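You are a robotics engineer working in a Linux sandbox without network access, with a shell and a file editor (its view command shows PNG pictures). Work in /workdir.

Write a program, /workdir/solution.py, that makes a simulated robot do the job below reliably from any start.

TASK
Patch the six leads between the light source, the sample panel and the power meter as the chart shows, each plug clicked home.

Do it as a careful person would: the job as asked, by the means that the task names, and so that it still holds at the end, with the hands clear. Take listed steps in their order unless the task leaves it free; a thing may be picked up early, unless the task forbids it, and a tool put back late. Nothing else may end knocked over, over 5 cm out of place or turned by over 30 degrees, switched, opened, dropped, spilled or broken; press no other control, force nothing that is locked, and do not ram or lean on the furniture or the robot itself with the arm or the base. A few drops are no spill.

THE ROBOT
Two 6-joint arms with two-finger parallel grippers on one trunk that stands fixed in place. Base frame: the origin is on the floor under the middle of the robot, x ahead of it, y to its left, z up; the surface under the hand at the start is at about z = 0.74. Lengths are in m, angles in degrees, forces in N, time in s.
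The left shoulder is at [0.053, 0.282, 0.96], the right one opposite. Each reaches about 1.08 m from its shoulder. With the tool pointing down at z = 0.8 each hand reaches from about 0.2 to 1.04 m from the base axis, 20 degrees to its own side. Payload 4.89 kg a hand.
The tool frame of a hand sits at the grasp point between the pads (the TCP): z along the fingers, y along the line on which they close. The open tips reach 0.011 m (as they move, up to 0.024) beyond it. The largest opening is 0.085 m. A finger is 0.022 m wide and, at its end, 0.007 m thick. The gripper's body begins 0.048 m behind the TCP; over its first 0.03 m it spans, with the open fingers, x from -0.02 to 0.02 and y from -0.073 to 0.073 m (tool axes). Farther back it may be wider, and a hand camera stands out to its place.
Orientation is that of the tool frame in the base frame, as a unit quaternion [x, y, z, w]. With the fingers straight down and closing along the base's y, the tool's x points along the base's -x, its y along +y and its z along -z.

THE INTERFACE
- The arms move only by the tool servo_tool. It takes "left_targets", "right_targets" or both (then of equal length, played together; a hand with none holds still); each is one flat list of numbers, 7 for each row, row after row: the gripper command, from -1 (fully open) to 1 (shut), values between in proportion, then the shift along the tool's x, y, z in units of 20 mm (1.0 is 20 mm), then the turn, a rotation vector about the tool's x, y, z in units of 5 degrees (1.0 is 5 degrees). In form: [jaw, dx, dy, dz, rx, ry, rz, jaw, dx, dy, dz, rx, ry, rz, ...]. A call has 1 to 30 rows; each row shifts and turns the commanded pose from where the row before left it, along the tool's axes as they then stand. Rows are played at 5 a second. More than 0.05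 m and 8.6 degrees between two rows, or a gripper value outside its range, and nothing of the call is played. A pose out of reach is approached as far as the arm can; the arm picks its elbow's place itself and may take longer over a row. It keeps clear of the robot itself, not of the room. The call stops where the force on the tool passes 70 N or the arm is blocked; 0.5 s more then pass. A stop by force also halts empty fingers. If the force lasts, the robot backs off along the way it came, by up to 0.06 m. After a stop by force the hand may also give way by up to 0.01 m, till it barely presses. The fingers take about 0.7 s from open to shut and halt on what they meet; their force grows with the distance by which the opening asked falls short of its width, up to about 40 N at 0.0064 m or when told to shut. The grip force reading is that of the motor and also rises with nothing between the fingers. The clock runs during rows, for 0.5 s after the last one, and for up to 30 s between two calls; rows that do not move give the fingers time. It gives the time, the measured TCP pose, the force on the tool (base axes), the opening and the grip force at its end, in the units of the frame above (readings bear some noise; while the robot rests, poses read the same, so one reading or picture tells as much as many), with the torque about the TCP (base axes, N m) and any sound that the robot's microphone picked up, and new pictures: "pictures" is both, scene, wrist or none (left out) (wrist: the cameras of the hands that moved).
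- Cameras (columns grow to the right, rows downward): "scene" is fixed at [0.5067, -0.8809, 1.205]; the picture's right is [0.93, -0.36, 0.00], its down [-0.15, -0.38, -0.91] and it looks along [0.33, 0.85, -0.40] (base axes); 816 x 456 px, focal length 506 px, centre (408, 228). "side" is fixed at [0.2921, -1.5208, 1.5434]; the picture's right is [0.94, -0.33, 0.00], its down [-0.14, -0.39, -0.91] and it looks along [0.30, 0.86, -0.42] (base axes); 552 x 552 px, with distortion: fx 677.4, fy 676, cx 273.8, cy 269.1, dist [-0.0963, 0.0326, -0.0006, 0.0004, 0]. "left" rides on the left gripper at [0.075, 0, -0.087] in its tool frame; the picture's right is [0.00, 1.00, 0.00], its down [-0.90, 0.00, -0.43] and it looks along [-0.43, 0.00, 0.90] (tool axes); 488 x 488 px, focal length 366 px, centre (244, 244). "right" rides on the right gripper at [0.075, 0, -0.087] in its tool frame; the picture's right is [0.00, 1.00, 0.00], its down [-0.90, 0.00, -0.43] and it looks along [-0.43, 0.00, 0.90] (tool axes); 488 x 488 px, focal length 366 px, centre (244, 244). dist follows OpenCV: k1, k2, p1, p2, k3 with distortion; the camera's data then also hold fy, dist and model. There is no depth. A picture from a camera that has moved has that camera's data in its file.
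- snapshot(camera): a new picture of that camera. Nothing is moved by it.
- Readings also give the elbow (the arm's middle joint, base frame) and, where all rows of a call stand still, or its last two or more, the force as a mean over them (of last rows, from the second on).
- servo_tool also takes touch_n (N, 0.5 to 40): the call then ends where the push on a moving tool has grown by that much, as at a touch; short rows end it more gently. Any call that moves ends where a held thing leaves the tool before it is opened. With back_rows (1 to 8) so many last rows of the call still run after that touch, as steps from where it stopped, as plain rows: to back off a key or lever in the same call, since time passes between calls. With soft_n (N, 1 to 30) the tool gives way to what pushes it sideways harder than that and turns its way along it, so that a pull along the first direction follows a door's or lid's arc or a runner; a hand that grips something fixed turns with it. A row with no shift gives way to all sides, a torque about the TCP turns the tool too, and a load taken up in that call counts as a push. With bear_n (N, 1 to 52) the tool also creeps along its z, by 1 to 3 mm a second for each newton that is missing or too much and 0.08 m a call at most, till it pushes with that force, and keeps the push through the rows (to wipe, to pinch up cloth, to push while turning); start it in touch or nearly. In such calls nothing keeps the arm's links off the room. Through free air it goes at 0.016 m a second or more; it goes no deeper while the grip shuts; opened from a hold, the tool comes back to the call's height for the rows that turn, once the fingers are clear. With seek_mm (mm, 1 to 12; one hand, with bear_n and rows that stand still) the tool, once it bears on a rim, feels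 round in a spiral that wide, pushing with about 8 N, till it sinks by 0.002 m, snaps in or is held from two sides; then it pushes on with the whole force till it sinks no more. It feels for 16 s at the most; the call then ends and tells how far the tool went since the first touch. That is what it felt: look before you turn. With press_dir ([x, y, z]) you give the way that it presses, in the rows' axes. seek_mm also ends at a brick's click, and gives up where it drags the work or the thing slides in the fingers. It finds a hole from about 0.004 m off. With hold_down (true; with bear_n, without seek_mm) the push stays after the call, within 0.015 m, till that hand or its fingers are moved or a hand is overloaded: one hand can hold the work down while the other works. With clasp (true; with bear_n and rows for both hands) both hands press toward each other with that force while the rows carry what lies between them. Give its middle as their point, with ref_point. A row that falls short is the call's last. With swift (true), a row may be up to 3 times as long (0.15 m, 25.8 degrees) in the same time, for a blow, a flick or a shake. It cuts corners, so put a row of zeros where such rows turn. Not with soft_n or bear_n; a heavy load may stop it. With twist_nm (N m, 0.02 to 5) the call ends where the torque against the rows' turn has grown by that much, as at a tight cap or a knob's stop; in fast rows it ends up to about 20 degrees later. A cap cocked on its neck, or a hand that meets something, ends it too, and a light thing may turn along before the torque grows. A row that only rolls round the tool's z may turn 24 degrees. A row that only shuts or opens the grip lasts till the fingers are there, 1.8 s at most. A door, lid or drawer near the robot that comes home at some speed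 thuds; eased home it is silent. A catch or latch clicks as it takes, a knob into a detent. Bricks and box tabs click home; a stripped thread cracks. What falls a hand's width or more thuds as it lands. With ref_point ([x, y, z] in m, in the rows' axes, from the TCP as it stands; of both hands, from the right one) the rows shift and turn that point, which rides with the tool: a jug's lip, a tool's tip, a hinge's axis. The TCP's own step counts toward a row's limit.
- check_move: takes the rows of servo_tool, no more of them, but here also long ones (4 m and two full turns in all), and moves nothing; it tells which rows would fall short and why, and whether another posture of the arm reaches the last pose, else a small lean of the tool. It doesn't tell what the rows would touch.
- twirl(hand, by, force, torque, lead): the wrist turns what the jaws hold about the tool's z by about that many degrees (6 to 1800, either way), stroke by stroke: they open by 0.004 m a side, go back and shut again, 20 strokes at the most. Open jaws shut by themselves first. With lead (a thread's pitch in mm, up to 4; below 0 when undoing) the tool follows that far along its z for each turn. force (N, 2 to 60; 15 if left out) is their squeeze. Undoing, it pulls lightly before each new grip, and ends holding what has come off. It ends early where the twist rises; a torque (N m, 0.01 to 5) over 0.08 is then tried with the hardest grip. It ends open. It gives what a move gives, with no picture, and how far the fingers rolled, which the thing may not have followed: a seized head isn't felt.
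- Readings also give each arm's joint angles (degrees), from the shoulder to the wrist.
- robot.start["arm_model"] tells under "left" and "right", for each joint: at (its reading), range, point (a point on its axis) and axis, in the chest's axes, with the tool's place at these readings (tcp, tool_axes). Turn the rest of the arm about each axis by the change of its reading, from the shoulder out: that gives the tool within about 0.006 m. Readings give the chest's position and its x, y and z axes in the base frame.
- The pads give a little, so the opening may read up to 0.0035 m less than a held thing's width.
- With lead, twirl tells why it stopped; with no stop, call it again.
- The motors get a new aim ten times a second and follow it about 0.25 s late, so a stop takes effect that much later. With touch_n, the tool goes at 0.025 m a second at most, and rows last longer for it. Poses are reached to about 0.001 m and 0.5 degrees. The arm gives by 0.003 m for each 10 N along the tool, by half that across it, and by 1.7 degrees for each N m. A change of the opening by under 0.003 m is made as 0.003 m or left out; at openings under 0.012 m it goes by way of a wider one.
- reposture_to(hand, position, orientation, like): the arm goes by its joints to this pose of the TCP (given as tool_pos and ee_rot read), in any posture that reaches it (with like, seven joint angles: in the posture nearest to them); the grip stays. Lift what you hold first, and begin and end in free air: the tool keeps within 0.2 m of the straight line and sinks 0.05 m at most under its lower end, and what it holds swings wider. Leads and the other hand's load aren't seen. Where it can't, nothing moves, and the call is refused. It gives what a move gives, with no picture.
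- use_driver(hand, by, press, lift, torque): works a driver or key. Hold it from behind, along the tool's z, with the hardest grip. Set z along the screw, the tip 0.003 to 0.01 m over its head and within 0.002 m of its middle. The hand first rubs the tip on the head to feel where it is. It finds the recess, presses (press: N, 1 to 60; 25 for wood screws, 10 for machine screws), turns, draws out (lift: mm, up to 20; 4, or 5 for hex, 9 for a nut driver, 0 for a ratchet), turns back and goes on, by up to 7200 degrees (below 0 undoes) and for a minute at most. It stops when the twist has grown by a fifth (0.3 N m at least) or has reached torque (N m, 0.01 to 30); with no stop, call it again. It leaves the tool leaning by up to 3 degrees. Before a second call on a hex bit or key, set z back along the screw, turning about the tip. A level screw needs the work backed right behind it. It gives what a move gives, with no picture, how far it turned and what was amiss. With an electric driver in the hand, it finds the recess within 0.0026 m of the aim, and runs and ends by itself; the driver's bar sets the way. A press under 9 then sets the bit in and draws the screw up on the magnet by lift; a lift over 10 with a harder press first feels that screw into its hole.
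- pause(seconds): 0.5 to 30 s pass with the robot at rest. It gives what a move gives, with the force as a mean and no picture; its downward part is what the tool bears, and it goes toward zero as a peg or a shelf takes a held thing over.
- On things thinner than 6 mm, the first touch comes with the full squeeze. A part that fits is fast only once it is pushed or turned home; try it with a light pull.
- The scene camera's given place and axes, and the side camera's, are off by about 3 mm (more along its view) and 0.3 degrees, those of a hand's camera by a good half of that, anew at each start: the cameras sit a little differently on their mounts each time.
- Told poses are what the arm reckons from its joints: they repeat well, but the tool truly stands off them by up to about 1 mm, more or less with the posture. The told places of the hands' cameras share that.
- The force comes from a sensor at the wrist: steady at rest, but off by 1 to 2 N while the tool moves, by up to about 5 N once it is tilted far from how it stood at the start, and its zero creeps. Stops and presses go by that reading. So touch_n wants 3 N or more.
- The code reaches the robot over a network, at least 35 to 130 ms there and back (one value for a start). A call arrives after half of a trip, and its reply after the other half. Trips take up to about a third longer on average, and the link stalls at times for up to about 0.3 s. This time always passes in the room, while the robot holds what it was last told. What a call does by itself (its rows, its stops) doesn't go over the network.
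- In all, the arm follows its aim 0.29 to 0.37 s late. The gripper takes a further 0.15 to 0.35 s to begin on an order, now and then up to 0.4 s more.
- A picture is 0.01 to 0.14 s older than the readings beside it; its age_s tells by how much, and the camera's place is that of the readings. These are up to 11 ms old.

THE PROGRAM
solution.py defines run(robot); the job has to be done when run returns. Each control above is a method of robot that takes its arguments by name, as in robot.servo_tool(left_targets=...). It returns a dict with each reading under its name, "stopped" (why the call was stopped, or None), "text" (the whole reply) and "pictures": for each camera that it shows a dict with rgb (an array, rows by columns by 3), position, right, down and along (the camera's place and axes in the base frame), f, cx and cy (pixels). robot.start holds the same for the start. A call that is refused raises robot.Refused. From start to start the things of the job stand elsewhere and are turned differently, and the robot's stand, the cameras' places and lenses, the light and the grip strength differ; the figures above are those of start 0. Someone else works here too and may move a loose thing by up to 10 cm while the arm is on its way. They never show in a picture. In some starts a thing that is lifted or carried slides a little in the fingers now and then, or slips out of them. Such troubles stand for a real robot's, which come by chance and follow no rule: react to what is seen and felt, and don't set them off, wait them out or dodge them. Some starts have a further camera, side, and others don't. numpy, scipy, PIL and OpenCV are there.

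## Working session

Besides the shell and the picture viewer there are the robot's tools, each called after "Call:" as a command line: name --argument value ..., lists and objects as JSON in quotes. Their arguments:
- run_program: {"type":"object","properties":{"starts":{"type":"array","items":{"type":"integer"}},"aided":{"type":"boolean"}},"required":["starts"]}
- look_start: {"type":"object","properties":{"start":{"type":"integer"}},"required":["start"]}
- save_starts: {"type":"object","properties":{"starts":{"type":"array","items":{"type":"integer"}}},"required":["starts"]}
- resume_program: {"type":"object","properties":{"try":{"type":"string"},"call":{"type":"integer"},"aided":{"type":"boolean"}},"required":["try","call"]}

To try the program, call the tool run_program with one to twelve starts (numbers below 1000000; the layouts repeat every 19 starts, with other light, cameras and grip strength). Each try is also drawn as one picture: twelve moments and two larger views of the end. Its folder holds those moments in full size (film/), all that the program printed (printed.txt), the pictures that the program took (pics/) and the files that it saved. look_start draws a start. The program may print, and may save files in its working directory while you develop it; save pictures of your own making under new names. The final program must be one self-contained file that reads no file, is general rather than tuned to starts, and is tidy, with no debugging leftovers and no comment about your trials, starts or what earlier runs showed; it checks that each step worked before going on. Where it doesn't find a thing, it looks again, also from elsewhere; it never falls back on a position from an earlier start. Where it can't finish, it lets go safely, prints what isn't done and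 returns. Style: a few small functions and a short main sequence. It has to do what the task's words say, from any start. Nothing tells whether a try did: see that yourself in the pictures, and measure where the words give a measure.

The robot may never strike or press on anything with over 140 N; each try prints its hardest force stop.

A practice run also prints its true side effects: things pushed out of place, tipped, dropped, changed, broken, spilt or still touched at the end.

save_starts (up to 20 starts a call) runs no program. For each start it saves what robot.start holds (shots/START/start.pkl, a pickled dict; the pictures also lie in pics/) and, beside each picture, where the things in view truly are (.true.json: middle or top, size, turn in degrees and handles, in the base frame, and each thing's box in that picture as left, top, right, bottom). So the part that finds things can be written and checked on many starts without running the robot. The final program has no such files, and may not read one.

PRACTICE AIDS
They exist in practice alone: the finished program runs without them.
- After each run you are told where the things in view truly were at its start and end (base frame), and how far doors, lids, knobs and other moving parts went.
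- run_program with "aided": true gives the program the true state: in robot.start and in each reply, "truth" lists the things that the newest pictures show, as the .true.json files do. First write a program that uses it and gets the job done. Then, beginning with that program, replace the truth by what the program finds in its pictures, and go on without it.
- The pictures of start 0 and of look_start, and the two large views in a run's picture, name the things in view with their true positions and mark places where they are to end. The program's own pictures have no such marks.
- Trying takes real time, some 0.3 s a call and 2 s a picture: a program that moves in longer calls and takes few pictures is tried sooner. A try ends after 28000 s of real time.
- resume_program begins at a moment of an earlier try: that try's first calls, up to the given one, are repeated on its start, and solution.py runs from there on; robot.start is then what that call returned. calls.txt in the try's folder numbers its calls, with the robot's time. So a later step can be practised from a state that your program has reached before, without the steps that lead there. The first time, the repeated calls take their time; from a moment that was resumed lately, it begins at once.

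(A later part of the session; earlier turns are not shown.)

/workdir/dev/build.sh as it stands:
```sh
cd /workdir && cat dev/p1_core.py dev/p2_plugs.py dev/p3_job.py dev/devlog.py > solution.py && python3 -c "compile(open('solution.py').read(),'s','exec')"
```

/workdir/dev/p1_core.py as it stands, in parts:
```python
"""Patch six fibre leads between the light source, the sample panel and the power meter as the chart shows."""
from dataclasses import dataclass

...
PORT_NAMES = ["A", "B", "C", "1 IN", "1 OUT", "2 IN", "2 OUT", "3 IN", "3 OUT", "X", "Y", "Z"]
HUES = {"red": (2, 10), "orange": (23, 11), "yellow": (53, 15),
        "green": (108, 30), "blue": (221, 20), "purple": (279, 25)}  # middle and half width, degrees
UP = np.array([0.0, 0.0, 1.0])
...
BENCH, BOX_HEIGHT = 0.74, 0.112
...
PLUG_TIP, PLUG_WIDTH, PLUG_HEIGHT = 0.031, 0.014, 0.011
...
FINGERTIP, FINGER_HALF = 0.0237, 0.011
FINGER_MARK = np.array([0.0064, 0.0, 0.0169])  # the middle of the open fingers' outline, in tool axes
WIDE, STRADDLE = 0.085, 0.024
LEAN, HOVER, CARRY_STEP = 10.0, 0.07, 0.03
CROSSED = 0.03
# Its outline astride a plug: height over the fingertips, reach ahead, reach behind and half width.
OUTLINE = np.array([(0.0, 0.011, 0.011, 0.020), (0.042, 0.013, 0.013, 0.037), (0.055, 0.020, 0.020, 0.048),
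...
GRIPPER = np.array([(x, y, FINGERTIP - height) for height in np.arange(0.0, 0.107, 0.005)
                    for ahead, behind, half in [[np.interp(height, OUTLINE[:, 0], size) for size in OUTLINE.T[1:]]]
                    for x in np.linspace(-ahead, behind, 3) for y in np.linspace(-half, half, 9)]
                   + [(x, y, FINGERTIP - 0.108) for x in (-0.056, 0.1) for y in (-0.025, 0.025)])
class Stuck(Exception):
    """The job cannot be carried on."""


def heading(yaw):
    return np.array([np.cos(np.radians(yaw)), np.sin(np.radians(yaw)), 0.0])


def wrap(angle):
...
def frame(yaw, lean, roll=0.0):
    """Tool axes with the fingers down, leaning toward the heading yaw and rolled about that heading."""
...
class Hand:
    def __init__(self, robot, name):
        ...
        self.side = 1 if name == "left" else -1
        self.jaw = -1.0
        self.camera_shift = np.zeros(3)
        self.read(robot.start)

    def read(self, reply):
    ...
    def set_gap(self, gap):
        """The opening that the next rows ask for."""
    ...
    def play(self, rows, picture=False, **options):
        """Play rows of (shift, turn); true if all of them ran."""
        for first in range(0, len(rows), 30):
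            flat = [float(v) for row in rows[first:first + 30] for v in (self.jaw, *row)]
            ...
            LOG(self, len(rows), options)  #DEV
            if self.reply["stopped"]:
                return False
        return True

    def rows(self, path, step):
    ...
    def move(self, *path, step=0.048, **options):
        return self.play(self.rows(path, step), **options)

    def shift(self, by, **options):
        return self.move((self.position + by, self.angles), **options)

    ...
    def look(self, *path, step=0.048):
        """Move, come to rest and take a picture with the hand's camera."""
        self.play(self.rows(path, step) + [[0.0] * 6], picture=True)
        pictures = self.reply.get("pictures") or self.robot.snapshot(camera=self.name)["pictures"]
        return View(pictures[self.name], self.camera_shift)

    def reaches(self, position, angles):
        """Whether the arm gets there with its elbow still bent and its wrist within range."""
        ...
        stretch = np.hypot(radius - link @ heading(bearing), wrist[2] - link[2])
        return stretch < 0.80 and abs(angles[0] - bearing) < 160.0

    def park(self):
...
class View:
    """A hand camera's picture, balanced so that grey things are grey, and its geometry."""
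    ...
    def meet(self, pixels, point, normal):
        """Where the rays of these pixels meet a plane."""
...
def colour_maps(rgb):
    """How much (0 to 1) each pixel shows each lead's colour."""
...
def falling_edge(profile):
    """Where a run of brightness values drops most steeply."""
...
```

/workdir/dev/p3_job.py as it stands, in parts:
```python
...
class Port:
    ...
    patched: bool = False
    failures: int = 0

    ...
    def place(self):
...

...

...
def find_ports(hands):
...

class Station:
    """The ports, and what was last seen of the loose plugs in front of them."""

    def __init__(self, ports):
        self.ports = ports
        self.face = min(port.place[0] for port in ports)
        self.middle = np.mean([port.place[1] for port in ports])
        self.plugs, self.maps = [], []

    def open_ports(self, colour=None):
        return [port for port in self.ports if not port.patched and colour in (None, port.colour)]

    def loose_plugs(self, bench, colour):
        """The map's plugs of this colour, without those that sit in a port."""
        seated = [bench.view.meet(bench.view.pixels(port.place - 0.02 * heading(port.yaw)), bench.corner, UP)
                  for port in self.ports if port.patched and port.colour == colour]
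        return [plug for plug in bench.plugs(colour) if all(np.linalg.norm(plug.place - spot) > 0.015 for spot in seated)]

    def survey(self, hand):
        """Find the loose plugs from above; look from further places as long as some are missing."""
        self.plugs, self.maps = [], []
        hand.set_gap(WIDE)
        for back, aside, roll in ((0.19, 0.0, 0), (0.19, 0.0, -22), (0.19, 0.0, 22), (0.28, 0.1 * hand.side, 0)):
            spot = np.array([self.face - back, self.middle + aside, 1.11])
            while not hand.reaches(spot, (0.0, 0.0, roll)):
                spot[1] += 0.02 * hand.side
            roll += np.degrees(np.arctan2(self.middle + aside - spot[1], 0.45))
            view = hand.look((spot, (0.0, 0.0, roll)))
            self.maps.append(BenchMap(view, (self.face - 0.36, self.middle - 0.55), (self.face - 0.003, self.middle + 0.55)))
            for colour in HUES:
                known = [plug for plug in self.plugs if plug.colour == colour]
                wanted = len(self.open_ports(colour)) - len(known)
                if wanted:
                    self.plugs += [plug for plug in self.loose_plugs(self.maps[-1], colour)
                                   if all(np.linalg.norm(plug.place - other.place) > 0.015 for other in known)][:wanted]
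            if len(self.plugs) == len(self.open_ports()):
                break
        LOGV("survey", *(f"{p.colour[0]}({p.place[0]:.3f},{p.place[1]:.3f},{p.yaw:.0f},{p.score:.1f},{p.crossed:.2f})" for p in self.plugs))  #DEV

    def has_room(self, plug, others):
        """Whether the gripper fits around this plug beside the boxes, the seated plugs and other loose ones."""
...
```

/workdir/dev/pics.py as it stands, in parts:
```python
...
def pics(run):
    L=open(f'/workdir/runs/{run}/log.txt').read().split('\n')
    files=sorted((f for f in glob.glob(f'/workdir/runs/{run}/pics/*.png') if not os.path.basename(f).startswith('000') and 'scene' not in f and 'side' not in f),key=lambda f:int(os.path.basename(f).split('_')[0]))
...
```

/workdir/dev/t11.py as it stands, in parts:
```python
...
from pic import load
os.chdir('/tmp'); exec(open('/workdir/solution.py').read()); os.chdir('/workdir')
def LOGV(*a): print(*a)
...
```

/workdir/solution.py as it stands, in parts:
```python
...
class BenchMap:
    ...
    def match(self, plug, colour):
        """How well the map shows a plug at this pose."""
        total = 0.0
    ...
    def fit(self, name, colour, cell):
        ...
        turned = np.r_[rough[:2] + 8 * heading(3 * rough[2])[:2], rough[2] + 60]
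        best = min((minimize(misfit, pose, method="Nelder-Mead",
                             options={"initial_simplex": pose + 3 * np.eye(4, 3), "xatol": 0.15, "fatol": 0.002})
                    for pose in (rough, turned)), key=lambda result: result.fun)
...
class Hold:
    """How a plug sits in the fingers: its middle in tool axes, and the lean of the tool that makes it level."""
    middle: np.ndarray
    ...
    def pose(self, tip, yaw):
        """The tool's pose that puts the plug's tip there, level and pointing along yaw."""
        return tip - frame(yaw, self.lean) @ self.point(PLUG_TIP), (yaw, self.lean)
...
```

View /workdir/dev/a.png

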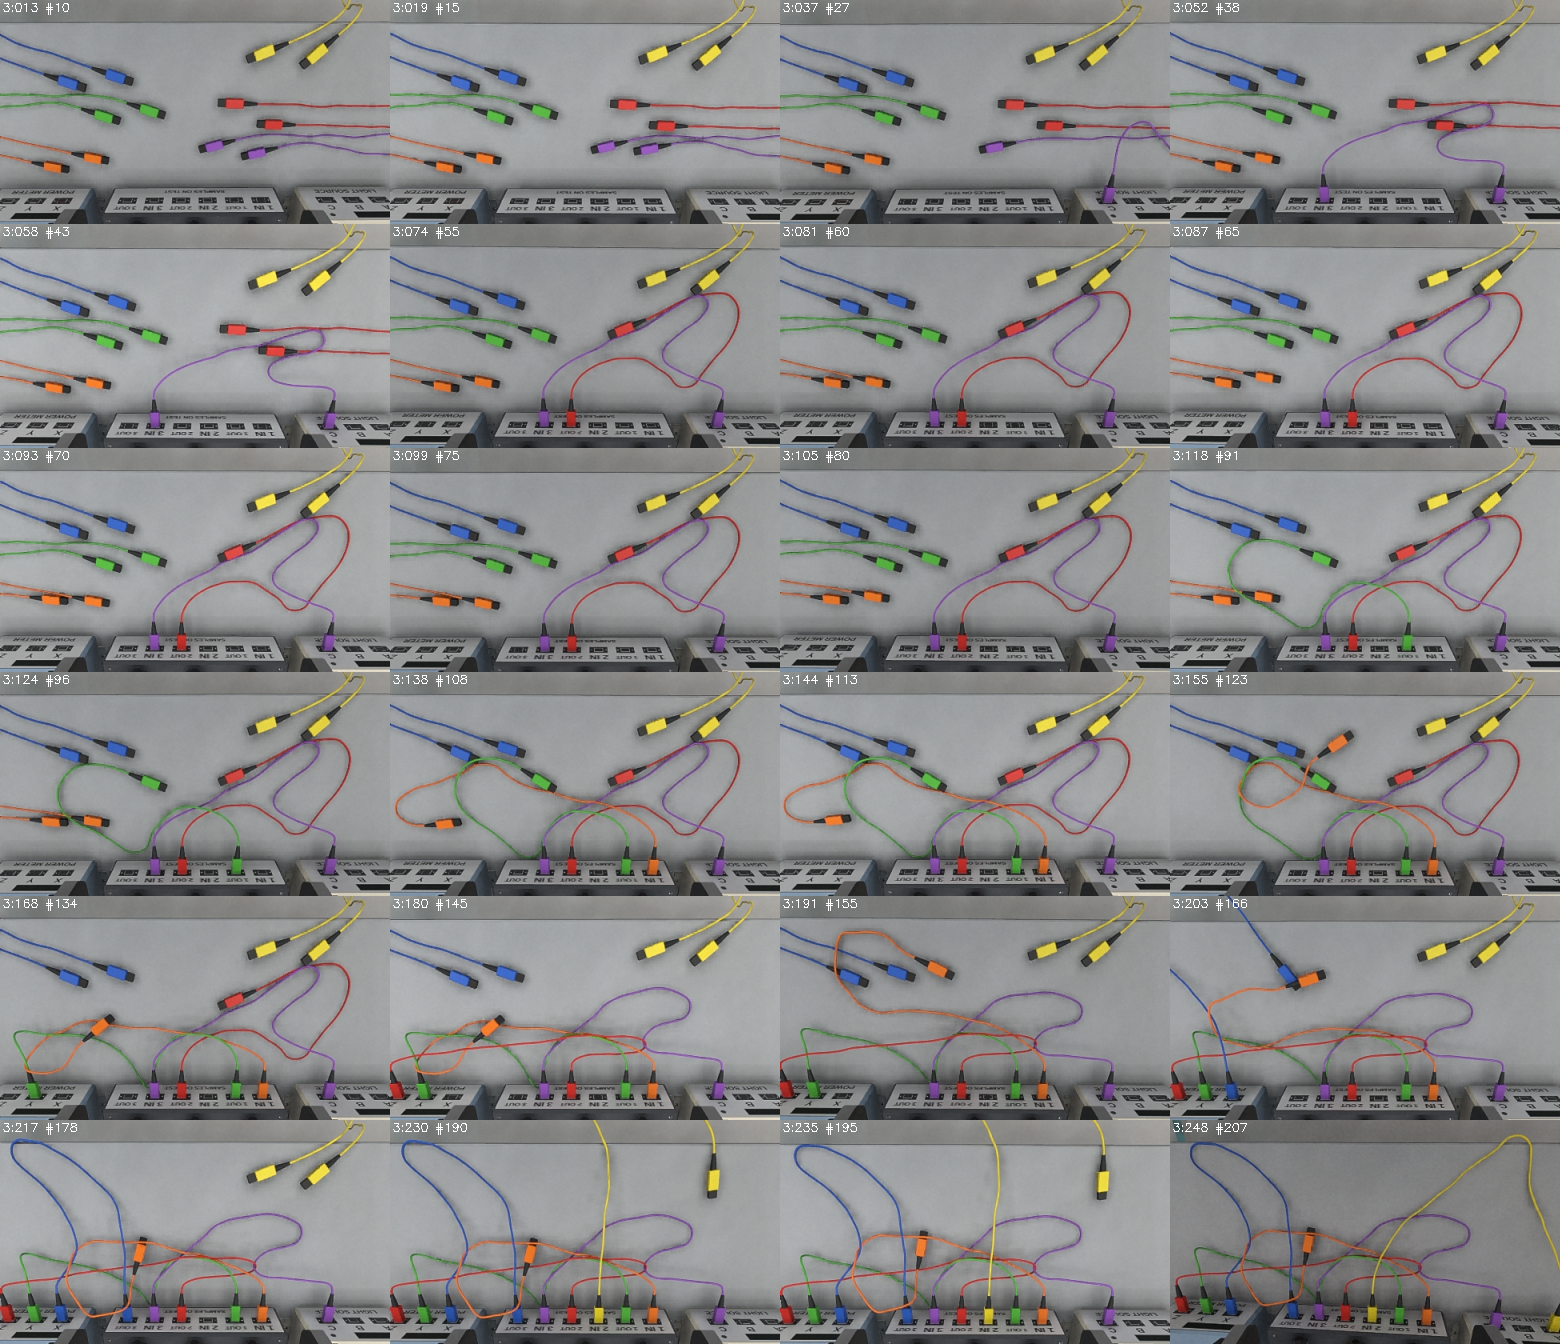

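```bash
cd /workdir && mkdir -p dev/v1 && cp dev/p?_*.py dev/v1/ && python3 - <<'EOF'
s=open('dev/p1_core.py').read()
s=s.replace("from dataclasses import dataclass","from dataclasses import dataclass, replace")
s=s.replace('''    """The job cannot be carried on."""
''','''    """The job cannot be carried on."""


class Interrupted(Exception):
    """A move through free air was stopped."""
''')
s=s.replace('''        """Play rows of (shift, turn); true if all of them ran."""
''','''        """Play rows of (shift, turn). Only a call that feels its way may stop early."""
''')
s=s.replace('''            if self.reply["stopped"]:
                return False
        return True
''','''            self.heard += str(self.reply.get("heard", ""))
            if self.reply["stopped"] and options:
                return
            if self.reply["stopped"]:
                raise Interrupted(self.reply["stopped"])
''')
s=s.replace("        self.jaw = -1.0\n",'        self.jaw, self.heard = -1.0, ""\n')
s=s.replace("        return self.play(self.rows(path, step), **options)","        self.play(self.rows(path, step), **options)")
s=s.replace("        return self.move((self.position + by, self.angles), **options)","        self.move((self.position + by, self.angles), **options)")
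s=s.replace('''        self.play(self.rows(path, step) + [[0.0] * 6], picture=True)
        pictures = self.reply.get("pictures") or self.robot.snapshot(camera=self.name)["pictures"]
        return View(pictures[self.name], self.camera_shift)
''','''        self.play(self.rows(path, step) + [[0.0] * 6] * 2, picture=True)
        pictures = self.reply.get("pictures") or self.robot.snapshot(camera=self.name)["pictures"]
        return View(pictures[self.name], self.camera_shift)
''')
s=s.replace("def reaches(self, position, angles):","def reaches(self, position, angles, spare=0.0):")
s=s.replace("return stretch < 0.80 and abs(angles[0] - bearing) < 160.0","return stretch < 0.80 - spare and abs(angles[0] - bearing) < 160.0 and abs(angles[0]) < 150.0")
s=s.replace("WIDE, STRADDLE = 0.085, 0.024","WIDE, STRADDLE = 0.085, 0.021")
s=s.replace("LEAN, HOVER, CARRY_STEP = 10.0, 0.07, 0.03","LEAN, HOVER, CARRY_STEP = 10.0, 0.07, 0.035")
open('dev/p1_core.py','w').write(s)
EOF
cat > dev/p2_plugs.py <<'EOF'


@dataclass
class Plug:
    """A lying plug (or a stretch of its lead): its middle and the heading of its tip."""
    colour: str
    place: np.ndarray
    yaw: float
    score: float = 0.0

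    def points(self, along, across):
        """A grid of points on the level of its axis, given in mm from its middle."""
        along, across = (grid.reshape(-1, 1) / 1000 for grid in np.meshgrid(along, across))
        return self.place + along * heading(self.yaw) + across * heading(self.yaw + 90.0)

    def moved(self, along):
        return replace(self, place=self.place + along * heading(self.yaw))

    def distance(self, other):
        return np.linalg.norm(self.place - other.place)


def pattern(*patches):
    """Points (along, across, above; mm) and weights for patches given by two spans, a height and a weight."""
    rows = []
    for along, across, height, weight in patches:
        patch = [(a, side * b, height) for a in np.arange(along[0], along[1] + 1, 2)
                 for b in np.linspace(*across, 3) for side in (-1, 1)]
        rows += [(*point, weight / len(patch)) for point in patch]
    return np.array(rows)


COLOUR_PATTERN = pattern(((-10, 18), (0, 5), 5.5, 0.6), ((-8, 16), (0, 6), 0, 0.4), ((-8, 16), (8, 12), 0, -0.5),
                         ((20, 28), (0, 4), 5, -0.3), ((-18, -12), (0, 2), 4.5, -0.15), ((-40, -34), (0, 1), -1, 0.15))
DARK_PATTERN = pattern(((20, 30), (0, 5), 4.5, 0.4), ((-28, -12), (0, 2), 2, 0.4),
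                       ((-28, -18), (6, 8), 0, -0.3), ((37, 41), (0, 3), 0, -0.2))


class BenchMap:
    """A part of the bench as if seen from straight above, in cells of 1 mm."""

    def __init__(self, view, low, high):
        self.view, self.corner = view, np.r_[low, BENCH + PLUG_HEIGHT / 2]
        x, y = np.meshgrid(*(np.arange(a, b, 0.001) for a, b in zip(low, high)), indexing="ij")
        pixels = view.pixels(np.dstack([x, y, np.full_like(x, self.corner[2])])).astype(np.float32)
        rgb = cv2.remap(view.rgb, pixels, None, cv2.INTER_LINEAR, borderValue=(0.8, 0.8, 0.8))
        self.colours = {name: cv2.GaussianBlur(layer, (0, 0), 1.0) for name, layer in colour_maps(rgb).items()}
        self.vivid = np.sum(list(self.colours.values()), axis=0)
        value = rgb.max(2)
        ground = cv2.morphologyEx(value, cv2.MORPH_CLOSE, np.ones((27, 27)))
        self.dark = cv2.GaussianBlur(np.clip((0.7 - value / ground) / 0.25, 0, 1), (0, 0), 1.0) * (1 - self.vivid)

    def values(self, layer, points):
        """The layer where these points appear in it."""
        eye = self.view.eye
        flat = eye + (points - eye) * ((self.corner[2] - eye[2]) / (points[:, 2:] - eye[2]))
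        return map_coordinates(layer, (flat - self.corner)[:, :2].T * 1000, order=1)

    def match(self, plug):
        """How well the map shows a plug at this pose."""
        axes = np.array([heading(plug.yaw), heading(plug.yaw + 90.0), UP]) / 1000
        return sum(self.values(layer, plug.place + marks[:, :3] @ axes) @ marks[:, 3]
                   for layer, marks in ((self.colours[plug.colour], COLOUR_PATTERN), (self.dark, DARK_PATTERN)))

    def fit(self, colour, cell):
        """The best pose for a plug whose housing lies at this cell."""
        def plug_at(pose):
            return Plug(colour, self.corner + np.r_[pose[:2], 0] / 1000, wrap(3 * pose[2])).moved(-0.004)

        def misfit(pose):
            return -self.match(plug_at(pose))

        rough = min((np.r_[cell, yaw / 3] for yaw in range(0, 360, 10)), key=misfit)
        best = min((minimize(misfit, pose, method="Nelder-Mead",
                             options={"initial_simplex": pose + 3 * np.eye(4, 3), "xatol": 0.15, "fatol": 0.002})
                    for pose in (rough, rough + [0, 0, 60])), key=lambda result: result.fun)
        return replace(plug_at(best.x), score=-best.fun)

    def plugs(self, colour):
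        """The plugs of one colour that are wholly in view, the clearest first."""
        solid, found = cv2.GaussianBlur(self.colours[colour], (0, 0), 6.0), []
        for _ in range(6):
            if solid.max() < 0.40:
                break
            cell = np.unravel_index(np.argmax(solid), solid.shape)
            plug = self.fit(colour, cell)
            cv2.circle(solid, (int(cell[1]), int(cell[0])), 13, 0.0, -1)
            ends = self.view.pixels(plug.points([-28, 28], [0])) - self.view.middle
            if plug.score > 0.85 and np.abs(ends).max() < self.view.middle[0]:
                found.append(plug)
        found.sort(key=lambda plug: -plug.score)
        return [plug for k, plug in enumerate(found) if all(plug.distance(better) > 0.013 for better in found[:k])]

    def crossed(self, plug):
        """Whether a cable of another colour runs over the plug's housing."""
        top = plug.points(np.arange(-9, 19), [-4, -2, 0, 2, 4]) + UP * PLUG_HEIGHT / 2
        return np.mean(self.values(self.vivid, top) - self.values(self.colours[plug.colour], top)) > 0.04

    def handles(self, plug):
        """Other places to take the lead by, with their distance ahead of the plug's middle: nose, boot and cable."""
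        found = [(0.031, plug.moved(0.031)), (-0.024, plug.moved(-0.024))]
        here = plug.moved(-0.031)
        for step in range(1, 34):
            ways = [replace(here, yaw=here.yaw + turn).moved(-0.005) for turn in (0, -8, 8, -16, 16, -27, 27, -40, 40)]
            seen = [self.values(self.colours[plug.colour], way.points([-9, -6, -3, 0, 3], [0])).mean() for way in ways]
            if max(seen) < 0.15:
                break
            here = ways[int(np.argmax(seen - 0.015 * np.arange(len(ways))))]
            if step > 2:
                found.append((-0.031 - 0.005 * step, here))
        return found


@dataclass
class Hold:
    """How a plug sits in the fingers: its middle in tool axes, and the lean of the tool that makes it level."""
    middle: np.ndarray
    lean: float

    def point(self, along, across=0.0, above=0.0):
        return self.middle + np.array([along, across, above]) @ frame(0.0, self.lean)

    def pose(self, tip, yaw):
        """The tool's pose that puts the plug's tip there, level and pointing along yaw."""
        return tip - frame(yaw, self.lean) @ self.point(PLUG_TIP), (yaw, self.lean)

    def fit_to_insert(self):
        ahead = (frame(0.0, self.lean) @ (self.middle - [0.0, 0.0, FINGERTIP]))[0]
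        return -0.004 < ahead < 0.012 and 4.0 < self.lean < 28.0


def measure_hold(hand, view, colour, expected):
    """The hold as the picture shows it; None if the plug is gone or another cable has come along."""
    def pixel(hold, *mark):
        return view.pixels(hand.position + hand.axes @ hold.point(*mark))

    def hold_at(change):
        return Hold(expected.point(0.0015 * change[0], 0.0, 0.001 * change[1]), expected.lean + 4.0 * change[2])

    column = int(round(pixel(expected, 0.0)[0]))
    strip = view.rgb[:, column - 2:column + 3].mean(1, keepdims=True)
    coloured, light = colour_maps(strip)[colour][:, 0] > 0.5, (2 * strip.max(2) - strip.min(2))[:, 0]
    runs = np.flatnonzero(np.diff(np.r_[0, coloured | (light > 0.75), 0])).reshape(-1, 2)
    housings = [run for run in runs if 235 < run[0] < 340 and 35 < run[1] - run[0] < 95 and coloured[slice(*run)].mean() > 0.25]
    if not housings:
        LOGV("no hold", runs.tolist())  #DEV
        return None
    rows = [row - 5 + falling_edge(sign * light[row - 5:row + 5]) for row, sign in zip(housings[0], (-1, 1))]
    edges = [(-0.011, 0.0, 0.0042), (0.019, 0.0, 0.0052)]
    fit = least_squares(lambda change: np.r_[np.subtract([pixel(hold_at(change), *edge)[1] for edge in edges], rows), change],
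                        np.zeros(3))
    hold, maps = hold_at(fit.x), colour_maps(view.rgb)
    top = np.array([pixel(hold, along, across * (0.008 if along < 0.019 else 0.005), 0.005)
                    for along in np.arange(-0.009, 0.03, 0.001) for across in np.linspace(-1, 1, 17)])
    foreign = map_coordinates(sum(maps.values()) - maps[colour], top.T[::-1], order=1).mean()
    LOGV("hold", colour, np.round(rows, 1), fit.x * [1.5, 1, 4], fit.fun[:2], f"foreign {foreign:.3f}")  #DEV
    return hold if foreign < 0.015 else None
EOF
python3 - <<'EOF'
s=open('/workdir/dev/p3_job.py').read()
head=s[:s.index('class Station:')]
body='''class Station:
    """The ports, and what was last seen of the loose plugs in front of them."""

    def __init__(self, ports):
        self.ports = ports
        self.face = min(port.place[0] for port in ports)
        self.middle = np.mean([port.place[1] for port in ports])
        self.plugs, self.maps = [], []

    def open_ports(self, colour=None):
        return [port for port in self.ports if not port.patched and colour in (None, port.colour)]

    def others(self, plug):
        return [other for other in self.plugs if other.colour != plug.colour or other.distance(plug) > 0.015]

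    def map_around(self, view, place, size):
        return BenchMap(view, place[:2] - size, np.minimum(place[:2] + size, [self.face - 0.002, np.inf]))

    def loose_plugs(self, bench, colour):
        """The map's plugs of this colour, without those that sit in a port."""
        seated = [bench.view.meet(bench.view.pixels(port.place - 0.02 * heading(port.yaw)), bench.corner, UP)
                  for port in self.ports if port.patched and port.colour == colour]
        return [plug for plug in bench.plugs(colour) if all(np.linalg.norm(plug.place - spot) > 0.015 for spot in seated)]

    def survey(self, hand):
        """Find the loose plugs from above; look from further places as long as some are missing."""
        self.plugs, self.maps = [], []
        hand.set_gap(WIDE)
        for back, aside, roll in ((0.19, 0.0, 0), (0.19, 0.0, -22), (0.19, 0.0, 22), (0.28, 0.1 * hand.side, 0)):
            spot = np.array([self.face - back, self.middle + aside, 1.11])
            while not hand.reaches(spot, (0.0, 0.0, roll)):
                spot[1] += 0.02 * hand.side
            view = hand.look((spot, (0.0, 0.0, roll + np.degrees(np.arctan2(self.middle + aside - spot[1], 0.45)))))
            self.maps.append(self.map_around(view, np.array([self.face, self.middle]), np.array([0.36, 0.55])))
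            for colour in HUES:
                known = [plug for plug in self.plugs if plug.colour == colour]
                wanted = len(self.open_ports(colour)) - len(known)
                if wanted:
                    self.plugs += [plug for plug in self.loose_plugs(self.maps[-1], colour)
                                   if all(plug.distance(other) > 0.015 for other in known)][:wanted]
            if len(self.plugs) == len(self.open_ports()):
                break
        LOGV("survey", *(f"{p.colour[0]}({p.place[0]:.3f},{p.place[1]:.3f},{p.yaw:.0f},{p.score:.1f})" for p in self.plugs))  #DEV

    def has_room(self, pose, loose=()):
        """Whether the gripper can come down to this pose beside the boxes, the seated plugs and these loose ones."""
        points = pose[0] + GRIPPER @ frame(*pose[1]).T
        hit = (points[:, 0] > self.face - 0.003) & (points[:, 2] < BENCH + BOX_HEIGHT)
        for port in self.ports:
            offset = points - port.place
            hit |= port.patched & (offset[:, 0] > -0.055) & (np.abs(offset[:, 1]) < 0.012) & (offset[:, 2] < 0.009)
        for plug in loose:
            offset = points - plug.moved(0.004).place
            hit |= ((np.abs(offset @ heading(plug.yaw)) < 0.027) & (np.abs(offset @ heading(plug.yaw + 90.0)) < 0.006)
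                    & (offset[:, 2] < PLUG_HEIGHT / 2))
        return not hit.any()

    def best_spot(self, plug, spots, usable):
        """The clearest and nearest of these places to lay the plug in, among those that are usable."""
        def cost(spot):
            patch = spot.points(np.arange(-35, 40, 3), np.arange(-21, 22, 3))
            return (3 * max(bench.values(bench.vivid, patch).mean() for bench in self.maps) + 0.7 * spot.distance(plug)
                    + abs(wrap(spot.yaw - plug.yaw)) / 2000 + sum(spot.distance(other) < 0.06 for other in others))

        others = self.others(plug)
        on_bench = [spot for spot in spots if 0.08 < self.face - spot.place[0] < 0.215 and abs(spot.place[1] - self.middle) < 0.33]
        return next((spot for spot in sorted(on_bench, key=cost) if usable(spot) and self.has_room(above(spot, 0.0), others)), None)

    def free_spot(self, plug, hands, yaws):
        """A clear place for a held plug where all these hands can take it."""
        spots = [Plug(plug.colour, np.array([self.face - back, self.middle + aside, plug.place[2]]), yaw)
                 for back in np.arange(0.09, 0.215, 0.02) for aside in np.arange(-0.32, 0.33, 0.02) for yaw in yaws]
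        spot = self.best_spot(plug, spots, lambda spot: all(hand.reaches(*above(spot, HOVER), 0.015) for hand in hands))
        return spot or replace(plug, place=np.r_[self.face - 0.15, plug.place[1:]])


# ---------------------------------------------------------------- handling loose plugs

def above(plug, height, lean=LEAN):
    """The pose with the fingers astride a lying plug and their lowest edge this high over the bench."""
    tips = np.r_[plug.place[:2], BENCH + height + FINGER_HALF * np.sin(np.radians(lean))]
    return tips - FINGERTIP * frame(plug.yaw, lean)[:, 2], (plug.yaw, lean)


def come_down(hand, plug, height, lean=LEAN):
    """Feel for the bench astride a plug and stay this high over it; false if the fingers land on something."""
    hand.move(above(plug, 0.018, lean))
    hand.move(above(plug, -0.003, lean), touch_n=4)
    landed = hand.position[2] - above(plug, 0.0, lean)[0][2]
    LOGV("touch", round(landed * 1000, 1))  #DEV
    if landed < 0.006:
        hand.move(above(plug, max(height, landed + 0.0005), lean))
    return landed < 0.006


def let_go(hand):
    hand.grip(STRADDLE + 0.002)
    hand.shift(0.07 * UP)


def lifted(hand, station):
    """The first pose of a carry: above the seated plugs and away from the boxes."""
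    return np.array([min(hand.position[0], station.face - 0.07), hand.position[1], BENCH + 0.09]), hand.angles


def lay_down(hand, station, hold, spot):
    tip = spot.moved(PLUG_TIP).place
    path = [hold.pose(tip + height * UP, spot.yaw) for height in (0.06, 0.014)]
    hand.move(lifted(hand, station), *path, step=CARRY_STEP)
    hand.move(hold.pose(tip - 0.003 * UP, spot.yaw), touch_n=3)
    let_go(hand)


def put_back(hand, station):
    """Set down whatever the fingers hold, clear of the boxes."""
    if hand.jaw > 0.99 and hand.gap > 0.002:
        hand.shift([min(0.0, station.face - 0.115 - hand.position[0]), 0.0, 0.0], touch_n=15)
        hand.shift(UP * (BENCH + FINGERTIP - hand.position[2]), touch_n=3)
    let_go(hand)


def close_look(hand, station, plug):
    """The plug as seen from just above it (None if it is no longer there), and the map around it."""
    hand.set_gap(STRADDLE)
    bench = station.map_around(hand.look(above(plug, HOVER + 0.05), above(plug, HOVER)), plug.place, 0.08)
    same = [seen for seen in station.loose_plugs(bench, plug.colour)
            if seen.distance(plug) < 0.02 and abs(wrap(seen.yaw - plug.yaw)) < 20]
    LOGV("close", *(f"({p.place[0]:.4f},{p.place[1]:.4f},{p.yaw:.1f},{p.score:.2f},{bench.crossed(p)})" for p in same))  #DEV
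    return (same[0] if same else None), bench


def drag_pose(plug):
    """The pose with the rear edge of the shut fingertips on the plug's housing."""
    top = plug.moved(0.004).place + [0.002, 0.0, PLUG_HEIGHT / 2]
    return top - frame(0.0, 20.0) @ [FINGER_HALF, 0.0, FINGERTIP], (0.0, 20.0)


def drag_out(hand, station, plug):
    """Slide a plug away from the boxes under the fingertips, till the gripper fits around it."""
    position, angles = drag_pose(plug)
    distance = next(by for by in np.arange(0.01, 0.2, 0.005)
                    if station.has_room(above(replace(plug, place=plug.place - [by, 0.0, 0.0]), 0.0)))
    hand.set_gap(0.0)
    hand.move((position + [-0.01, 0.0, 0.10], angles), (position + 0.05 * UP, angles))
    hand.move((position + 0.012 * UP, angles))
    hand.move((position - 0.006 * UP, angles), touch_n=3)
    rows = hand.rows([(hand.position - [distance + 0.012, 0.0, 0.0], angles)], 0.006)
    hand.play([[0.0] * 6] * 2 + rows, bear_n=6, press_dir=(-UP @ hand.axes).tolist())
    hand.shift(0.08 * UP)


def tow(hand, station, plug, attempt):
    """Pull a plug that can't be gripped where it lies into the clear, by its nose, its boot or its cable."""
    def gripped(handle):
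        return replace(handle, yaw=(handle.yaw + 90.0) % 180.0 - 90.0)

    def clutter(option):
        along, handle = option
        beside = bench.values(bench.vivid, handle.points(np.arange(-10, 11, 2), [-17, -14, -11, -8, -5, 5, 8, 11, 14, 17]))
        over = [bench.values(layer, handle.points(np.arange(-10, 11), [-2, 0, 2])) for layer in (bench.vivid, bench.colours[plug.colour])]
        return beside.mean() + np.mean(over[0] - over[1]) + abs(along)

    def end_of_pull(spot):
        return replace(spot.moved(along), yaw=grip.yaw + wrap(spot.yaw - handle.yaw))

    hand.set_gap(STRADDLE)
    post = np.array([min(plug.place[0] - 0.02, station.face - 0.09), plug.place[1], BENCH + 0.2])
    bench = station.map_around(hand.look((post, (0.0, 0.0))), plug.place, 0.2)
    plug = min(station.loose_plugs(bench, plug.colour), key=plug.distance, default=plug)
    options = [(along, handle) for along, handle in sorted(bench.handles(plug), key=clutter)
               if hand.reaches(*above(gripped(handle), HOVER, 0.0))
               and station.has_room(above(gripped(handle), 0.0, 0.0), station.others(plug))]
    for along, handle in options[attempt % 3:] + options[:attempt % 3]:
        grip = gripped(handle)
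        spots = [replace(plug, yaw=yaw).moved(np.sign(along) * by) for yaw in range(-120, 121, 15) for by in (0.06, 0.09, 0.12)]
        spot = station.best_spot(plug, spots, lambda spot: hand.reaches(*above(end_of_pull(spot), 0.02, 0.0))
                                 and station.has_room(above(end_of_pull(spot), 0.0, 0.0))
                                 and end_of_pull(spot).place[0] > station.face - 0.26)
        if spot:
            LOGV("tow", round(along, 3), handle, spot)  #DEV
            hand.move(above(grip, HOVER + 0.03, 0.0), above(grip, HOVER, 0.0))
            if come_down(hand, grip, 0.0035 if along > -0.03 else 0.0, 0.0):
                hand.grip(0.0)
                hand.move(above(grip, 0.014, 0.0), above(end_of_pull(spot), 0.014, 0.0), step=0.01, touch_n=10)
                hand.shift(-0.02 * UP, touch_n=3)
            let_go(hand)
            return


def roll_flat(hand, station, plug):
    """Take a plug that lies on its side by its upper edge, and tip it over in a clear place."""
    hand.grip(STRADDLE)
    hand.move(above(plug, 0.0075))
    hand.grip(0.0)
    spot = station.free_spot(plug, [hand], [0.0])
    spot.place[0] = min(spot.place[0], station.face - 0.11)
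    angles = (0.0, LEAN, -48.0 * hand.side)
    foot = spot.place - frame(*angles) @ [0.0, 0.0, FINGERTIP]
    hand.move(lifted(hand, station), (foot + 0.07 * UP, angles[:2]), (foot + 0.03 * UP, angles), step=CARRY_STEP)
    hand.move((foot, angles), touch_n=3)
    hand.shift(0.002 * UP)
    hand.grip(PLUG_HEIGHT + 0.005)
    hand.move((hand.position - 0.02 * hand.axes[:, 2], angles), (hand.position + 0.09 * UP, angles[:2]), step=0.01)


def pick(hand, station, plug):
    """Take a plug by the sides of its housing and lift it; how it sits in the fingers, or None if it is left."""
    if come_down(hand, plug, 0.0035):
        hand.grip(0.0)
        if abs(hand.gap - PLUG_WIDTH - 0.0004) < 0.001:
            spot, hold = (hand.position, hand.angles), Hold((plug.place - hand.position) @ hand.axes * [1, 0, 1], hand.angles[1])
            hold = measure_hold(hand, hand.look(lifted(hand, station), step=CARRY_STEP), plug.colour, hold)
            if hold:
                return hold
            hand.move((spot[0] + 0.015 * UP, spot[1]))
            hand.move(spot, touch_n=3)
        elif abs(hand.gap - PLUG_HEIGHT - 0.0004) < 0.001:
            LOGV("roll")  #DEV
            roll_flat(hand, station, plug)
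            return None
    LOGV("pick failed")  #DEV
    let_go(hand)
    return None


# ---------------------------------------------------------------- plugging in

def press_home(hand, port):
    """Push a plug that sticks in its socket the rest of the way, with the fingers behind its housing."""
    behind = port.ahead(hand, 0.058) - 0.003 * UP - frame(port.yaw, LEAN) @ [0.0, 0.0, FINGERTIP]
    hand.set_gap(STRADDLE)
    hand.move((behind + 0.07 * UP, (port.yaw, LEAN)), (behind + 0.02 * UP, (port.yaw, LEAN)))
    hand.move((behind, (port.yaw, LEAN)), touch_n=6)
    hand.grip(0.0095)
    hand.shift(0.024 * heading(port.yaw), step=0.003, touch_n=40)
    hand.shift(-0.006 * heading(port.yaw))
    let_go(hand)


def push_in(hand, hold, port, seek):
    """Feed the held plug into the socket and push it till it latches; how deep its tip is then."""
    def depth():
        return (hand.position + hand.axes @ hold.point(PLUG_TIP) - port.ahead(hand, 0.0)) @ forward

    forward = heading(port.yaw)
    hand.move(*(hold.pose(port.ahead(hand, distance), port.yaw) for distance in (0.012, 0.004)), step=0.012)
    hand.move(hold.pose(port.ahead(hand, -0.007), port.yaw), step=0.003, touch_n=12)
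    LOGV("fed", round(depth() * 1000, 1))  #DEV
    if depth() < 0.003:
        hand.play([[0.0] * 6] * 3, bear_n=10, seek_mm=seek, press_dir=(forward @ hand.axes).tolist())
        LOGV("sought", round(depth() * 1000, 1))  #DEV
        if depth() < 0.002:
            return depth()
    tip = hand.position + hand.axes @ hold.point(PLUG_TIP)
    hand.move(hold.pose(tip + (0.0165 - depth()) * forward, port.yaw), step=0.003, touch_n=36)
    LOGV("pushed", port.name, hand.heard, round(depth() * 1000, 1))  #DEV
    hand.shift(min(0.0, 0.012 - depth()) * forward)
    return depth()


def insert(hand, station, hold, port):
    """Carry the held plug to its port and click it home; lay it down again if it won't go in."""
    waiting = port.ahead(hand, 0.03) + 0.02 * UP
    path = [hold.pose(waiting - 0.025 * heading(port.yaw), port.yaw)]
    for seek in (4, 7):
        seen = measure_hold(hand, hand.look(*path, hold.pose(waiting, port.yaw), step=CARRY_STEP), port.colour, hold)
        if not seen or not seen.fit_to_insert():
            break
        hold, hand.heard = seen, ""
        entered = push_in(hand, hold, port, seek) > 0.005
        if entered or "snap" in hand.heard:
            let_go(hand)
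            if "snap" not in hand.heard:
                LOGV("press home")  #DEV
                press_home(hand, port)
            port.patched = "snap" in hand.heard
            return
        path = [(hand.position - 0.025 * heading(port.yaw), hand.angles)]
    lying = Plug(port.colour, np.r_[hand.position[:2], BENCH + PLUG_HEIGHT / 2], port.yaw)
    lay_down(hand, station, hold, station.free_spot(lying, [hand], [0.0]))


# ---------------------------------------------------------------- the job

def serves(hand, port):
    return hand.reaches(port.place + [-0.02, 0.0, 0.03], (port.yaw, LEAN))


def choose(station, hands, last):
    """The next plug, its port and the hand to take it: first those beside the boxes, then lead by lead."""
    def direct(plug, port, hands):
        return any(hand.reaches(*above(plug, HOVER)) and serves(hand, port) for hand in hands)

    options = []
    for plug in station.plugs:
        others, ports, clearance = station.others(plug), station.open_ports(plug.colour), station.face - plug.place[0]
        for port in ports:
            buried = sum(other.place[0] > station.face - 0.11 and abs(other.place[1] - port.place[1]) < 0.04 for other in others)
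            relays = sum(not direct(mate, rest, hands) for mate in others if mate.colour == plug.colour
                         for rest in ports if rest is not port)
            for hand in hands:
                if port.tries < MOST_TRIES and hand.reaches(*above(replace(plug, yaw=0.0), HOVER), 0.02):
                    cost = (clearance - 0.3 * (clearance < 0.072) + 0.05 * abs(plug.place[1] - port.place[1]) + 0.04 * buried
                            + 0.08 * (relays + (not direct(plug, port, [hand]))) + 0.1 * (not hand.reaches(*above(plug, HOVER)))
                            + 0.06 * max(port.tries - 3, 0) - 0.15 * (plug.colour == last[1].colour) + 0.01 * (hand is not last[2]))
                    options.append((cost, plug, port, hand))
    if not options:
        raise Stuck("no further plug can be found, reached and pushed home")
    return min(options, key=lambda option: option[0])[1:]


def work_on(station, plug, port, hand, other):
    """One step toward patching a port: free the plug, hand it on or plug it in."""
    LOGV("JOB", plug.colour, port.name, hand.name)  #DEV
    other.park()
    port.tries += 1
    if not station.has_room(above(plug, 0.0)) and station.has_room(drag_pose(plug)) and port.tries % 4:
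        LOGV("drag")  #DEV
        drag_out(hand, station, plug)
        return
    if hand.reaches(*above(plug, HOVER)) and station.has_room(above(plug, 0.0), station.others(plug)):
        seen, bench = close_look(hand, station, plug)
        if not seen and port.tries % 3:
            return
        hold = seen and not bench.crossed(seen) and pick(hand, station, seen)
        if hold and serves(hand, port):
            insert(hand, station, hold, port)
        elif hold:
            LOGV("relay")  #DEV
            lay_down(hand, station, hold, station.free_spot(seen, [hand, other], [seen.yaw, seen.yaw / 2, 0.0]))
        if hold or hand.gap < STRADDLE - 0.002:
            return
    tow(hand, station, plug, port.tries)


def patch_all(station, hands):
    job = (None, Port("", {}), hands[1])
    while station.open_ports():
        station.survey(job[2])
        job = choose(station, hands, job)
        try:
            work_on(station, *job, hands[job[2] is hands[0]])
        except Interrupted as trouble:
            LOGV("interrupted", trouble)  #DEV
            put_back(job[2], station)


def run(robot):
    hands, ports = [Hand(robot, "left"), Hand(robot, "right")], []
    try:
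        ports = find_ports(hands)
        assign_colours(hands[1], ports)
        patch_all(Station(ports), hands)
    except (Stuck, Interrupted, robot.Refused) as trouble:
        print("Stopped:", trouble)
    for hand in hands:
        hand.park()
    missing = [port.name for port in ports if not port.patched] if ports else PORT_NAMES
    print("Not patched: " + ", ".join(missing) if missing else "All six leads are patched.")
'''
head=head.replace("    failures: int = 0","    tries: int = 0")
open('/workdir/dev/p3_job.py','w').write(head+body)
s=open('/workdir/dev/p1_core.py').read()
s=s.replace("CROSSED = 0.03\n","MOST_TRIES = 12\n")
open('/workdir/dev/p1_core.py','w').write(s)
EOF
sh dev/build.sh
cat > dev/off.py <<'EOF'
import sys, glob, pickle, json, time, os, re
sys.path.insert(0,'/workdir/dev')
from pic import load
from pics import pics
os.chdir('/tmp'); exec(open('/workdir/solution.py').read()); os.chdir('/workdir')
def LOGV(*a): print(*a)
class Rb: start=pickle.load(open('/workdir/shots/0/start.pkl','rb'))
def nums(s): return np.array([float(x) for x in s.replace(',',' ').split()])
def state(line):
    h=Hand(Rb,'left' if line.split()[2]=='l' else 'right')
    h.position=nums(re.search(r'p=\[(.*?)\]',line)[1]); h.axes=frame(*nums(re.search(r'a=\[(.*?)\]',line)[1])); return h
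def shifts(run):
    L=[l for l in open(f'/workdir/runs/{run}/log.txt') if l.startswith('fingers')]
    return {n:nums(re.findall(r'\[(.*?)\]',l)[-1])/1000 for n,l in zip(('left','right'),L)}
def views(run):
    S=shifts(run)
    for f,l,nx in pics(run):
        h=state(l); yield f,h,View(load(f),S[h.name]),nx
EOF
cat > dev/t12.py <<'EOF'
exec(open('/workdir/dev/off.py').read())
for s in (0,1,3,4):
    run=f'010_start{s}'; last=None
    L=open(f'runs/{run}/log.txt').read().split('\n')
    for f,h,v,nx in views(run):
        if nx[0].startswith('close') and '(' in nx[0]:
            old=nums(nx[0].split('(')[1].split(')')[0]); t=time.time()
            B=BenchMap(v,old[:2]-.08,old[:2]+.08)
            P=min((p for c in HUES for p in B.plugs(c)),key=lambda p:np.linalg.norm(p.place[:2]-old[:2]))
            i=[k for k,l in enumerate(L) if l==nx[0]][0]
            g=next((l for l in L[i:i+8] if l.startswith('  #') and 'g=14' in l),None)
            last=(P,state(g)) if g else None
            d=(P.place[:2]-old[:2])*1e3
            msg=f'{s}:{f[-14:-4]} {P.colour} sc {P.score:.2f} shift along {d@heading(P.yaw)[:2]:.1f} across {d@heading(P.yaw+90)[:2]:.1f} yaw {P.yaw:.0f} crossed {B.crossed(P)}'
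            if B.crossed(P): print(msg)
        if nx[0].startswith('hold') and last:
            P,g=last; print(msg,end=' ')
            measure_hold(h,v,P.colour,Hold((P.place-g.position)@g.axes*[1,0,1],g.angles[1]))
EOF
python3 dev/t12.py
```

```text
0:/045_right green sc 1.66 shift along -2.5 across -0.0 yaw 97 crossed False hold green [283.6 340.9] [0.5135 0.0831 4.5432] [-0.26    0.2136] foreign 0.000
0:s/079_left purple sc 1.48 shift along -2.5 across 0.0 yaw -103 crossed False hold purple [283.2 338.5] [ 0.2173 -0.0493  4.5429] [-0.2428  0.2589] foreign 0.000
0:/094_right orange sc 1.57 shift along -2.4 across 0.1 yaw 82 crossed False hold orange [283.2 341.3] [0.5758 0.117  4.2595] [-0.2552  0.1919] foreign 0.001
0:/119_right red sc 1.65 shift along -2.4 across -0.1 yaw -107 crossed False hold red [277.4 336.4] [-1.1856 -0.6707  4.2   ] [-0.0635  0.3767] foreign 0.000
0:/132_right orange sc 1.29 shift along -2.4 across 0.0 yaw 90 crossed True
0:/138_right orange sc 1.29 shift along -2.2 across 0.1 yaw 90 crossed True
0:s/150_left orange sc 1.65 shift along -2.2 across 0.1 yaw 92 crossed False hold orange [275.3 331.7] [-2.303  -1.1532  4.1161] [0.0597 0.5155] foreign 0.000
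0:/176_right purple sc 1.67 shift along -2.3 across -0.0 yaw -98 crossed False hold purple [275.1 336.6] [-1.7748 -0.8674  2.258 ] [0.0827 0.329 ] foreign 0.000
0:/189_right green sc 1.63 shift along -2.4 across 0.1 yaw 59 crossed False hold green [285.7 343.1] [ 0.2869 -0.0175  4.4903] [-0.2309  0.2325] foreign 0.000
0:/201_right blue sc 1.66 shift along -2.3 across 0.0 yaw 82 crossed False hold blue [286.3 343.6] [0.5772 0.1247 4.343 ] [-0.2558  0.1919] foreign 0.000
0:/213_right blue sc 1.66 shift along -2.3 across -0.0 yaw 82 crossed False hold blue [286.7 343.7] [0.7875 0.2175 4.4275] [-0.2854  0.1763] foreign 0.000
0:/225_right yellow sc 1.53 shift along -2.4 across -0.1 yaw -81 crossed False hold yellow [276.6 336.9] [-2.174  -1.0798  3.0322] [0.0935 0.415 ] foreign 0.000
0:/237_right red sc 1.67 shift along -2.3 across -0.1 yaw -91 crossed False hold red [279.6 338.7] [-1.1334 -0.6402  4.0553] [-0.0645  0.3648] foreign 0.000
0:s/250_left yellow sc 1.63 shift along -2.4 across 0.1 yaw -52 crossed False hold yellow [282.4 337.6] [0.6252 0.1376 4.4963] [-0.2859  0.2094] foreign 0.000
1:s/043_left purple sc 1.52 shift along -2.2 across 0.1 yaw -94 crossed False hold purple [277.5 337.5] [2.3101 0.9243 3.0089] [-0.3883 -0.0628] foreign 0.000
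1:s/065_left orange sc 1.65 shift along -2.1 across 0.1 yaw 66 crossed False hold orange [275.5 334.7] [1.2069 0.3727 4.2996] [-0.3281  0.1348] foreign 0.003
1:s/079_left red sc 1.58 shift along -2.2 across -0.0 yaw -82 crossed False hold red [278.3 336.7] [2.2648 0.8637 4.2775] [-0.4406  0.0164] foreign 0.000
1:/100_right green sc 1.55 shift along -2.5 across -0.1 yaw 101 crossed False hold green [277.4 334.8] [-1.6375 -0.8541  3.7745] [0.0017 0.4152] foreign 0.000
1:/113_right purple sc 1.66 shift along -2.5 across 0.1 yaw -74 crossed False hold purple [287.  342.4] [0.8391 0.2457 4.3611] [-0.2994  0.1726] foreign 0.000
1:/127_right green sc 1.49 shift along -2.4 across -0.1 yaw -1 crossed False hold green [281.5 340.3] [-0.0405 -0.0903  2.0298] [-0.094  0.133] foreign 0.000
1:/157_right orange sc 1.51 shift along -2.4 across -0.0 yaw 94 crossed False hold orange [282.3 339.4] [-1.6586 -0.8694  3.5614] [0.0172 0.4041] foreign 0.025
1:/255_right red sc 1.61 shift along -2.4 across 0.1 yaw -81 crossed False hold red [285.1 343.5] [0.4013 0.1227 1.8031] [-0.1328  0.0686] foreign 0.000
1:/293_right blue sc 1.66 shift along -2.3 across 0.1 yaw 104 crossed False hold blue [279.5 336.5] [-1.7323 -0.9088  4.0206] [0.0031 0.4387] foreign 0.000
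3:/021_right purple sc 1.66 shift along -2.4 across 0.1 yaw -78 crossed False hold purple [288.7 345.6] [0.8133 0.242  4.2516] [-0.2793  0.161 ] foreign 0.000
3:/038_right purple sc 1.67 shift along -2.5 across -0.0 yaw -78 crossed False hold purple [285.3 341.9] [0.7798 0.2062 4.7164] [-0.2965  0.1933] foreign 0.000
3:/060_right red sc 1.62 shift along -2.4 across 0.0 yaw -92 crossed False hold red [288.6 346.1] [0.6852 0.1711 4.3755] [-0.2704  0.1832] foreign 0.000
3:/106_right green sc 1.67 shift along -2.4 across -0.1 yaw 71 crossed False hold green [281.7 340. ] [-0.9219 -0.5571  4.0464] [-0.0818  0.3387] foreign 0.000
3:/125_right orange sc 1.54 shift along -2.5 across -0.0 yaw 79 crossed False hold orange [280.2 338.8] [-1.3544 -0.753   4.2723] [-0.0465  0.3976] foreign 0.000
3:/156_right green sc 1.46 shift along -2.5 across 0.0 yaw 56 crossed False hold green [282.1 340.7] [-0.5238 -0.3895  4.5578] [-0.1474  0.3235] foreign 0.000
3:/169_right red sc 1.64 shift along -2.3 across -0.0 yaw -66 crossed False hold red [289.2 346.1] [0.8678 0.2456 4.7769] [-0.3069  0.1853] foreign 0.000
3:/192_right blue sc 1.45 shift along -2.5 across 0.0 yaw 66 crossed False hold blue [282.8 340.7] [-0.8122 -0.5178  4.3907] [-0.1078  0.3458] foreign 0.000
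3:/205_right blue sc 1.66 shift along -2.6 across -0.1 yaw 35 crossed False hold blue [283.8 339.8] [-0.0452 -0.2026  5.6665] [-0.2441  0.3338] foreign 0.112
3:/218_right yellow sc 1.65 shift along -2.6 across 0.2 yaw -69 crossed False hold yellow [285.4 342.7] [0.3632 0.0115 4.6215] [-0.2485  0.2351] foreign 0.000
3:s/237_left yellow sc 1.62 shift along -2.4 across -0.0 yaw 8 crossed False hold yellow [275.7 334.3] [-0.0601 -0.1739  4.2988] [-0.1902  0.2659] foreign 0.000
4:/079_right green sc 1.48 shift along -2.3 across 0.4 yaw 97 crossed False hold green [279.1 338.2] [-1.6305 -0.8675  3.9978] [-0.0056  0.4117] foreign 0.000
4:s/100_left purple sc 1.60 shift along -2.3 across 0.0 yaw -117 crossed False hold purple [281.2 335.9] [1.9019 0.7093 4.409 ] [-0.4354  0.0644] foreign 0.000
4:/115_right green sc 1.52 shift along -2.4 across -0.0 yaw 88 crossed False hold green [277.3 339.6] [-1.4789 -0.7304  1.8829] [0.069  0.2719] foreign 0.000
4:/189_right orange sc 1.53 shift along -2.3 across -0.0 yaw 90 crossed False hold orange [280.8 340.1] [-1.0631 -0.6085  3.6033] [-0.0473  0.3272] foreign 0.002
4:s/203_left orange sc 1.42 shift along -2.4 across 0.2 yaw 38 crossed False hold orange [277.5 333.2] [0.6955 0.1768 3.9844] [-0.2755  0.1764] foreign 0.002
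4:/217_right purple sc 1.65 shift along -2.2 across 0.0 yaw -103 crossed False hold purple [283.6 342.2] [ 0.2163 -0.0503  4.352 ] [-0.2176  0.2334] foreign 0.000
4:/229_right blue sc 1.61 shift along -2.4 across -0.0 yaw 52 crossed False hold blue [279.3 337.9] [-0.9049 -0.5524  4.4239] [-0.1034  0.36  ] foreign 0.000
4:/241_right blue sc 1.45 shift along -2.5 across 0.0 yaw 43 crossed False hold blue [280.6 338.4] [-0.2343 -0.2585  4.5462] [-0.1793  0.2951] foreign 0.000
4:/254_right yellow sc 1.50 shift along -2.6 across -0.1 yaw -93 crossed False hold yellow [283.1 340.8] [ 0.2836 -0.0259  4.6481] [-0.2367  0.2421] foreign 0.000
4:/279_right red sc 1.67 shift along -2.4 across 0.2 yaw -86 crossed False hold red [282.9 340.8] [ 0.0909 -0.1022  4.2572] [-0.1997  0.2411] foreign 0.000
4:s/303_left yellow sc 1.60 shift along -2.2 across -0.1 yaw -78 crossed False hold yellow [278.4 335.1] [1.1618 0.4062 3.1404] [-0.289   0.0723] foreign 0.000
4:/317_right red sc 1.51 shift along -2.2 across -0.2 yaw 153 crossed False hold red [282.1 336.7] [-0.898  -0.6214  7.0762] [-0.21    0.5018] foreign 0.000
```

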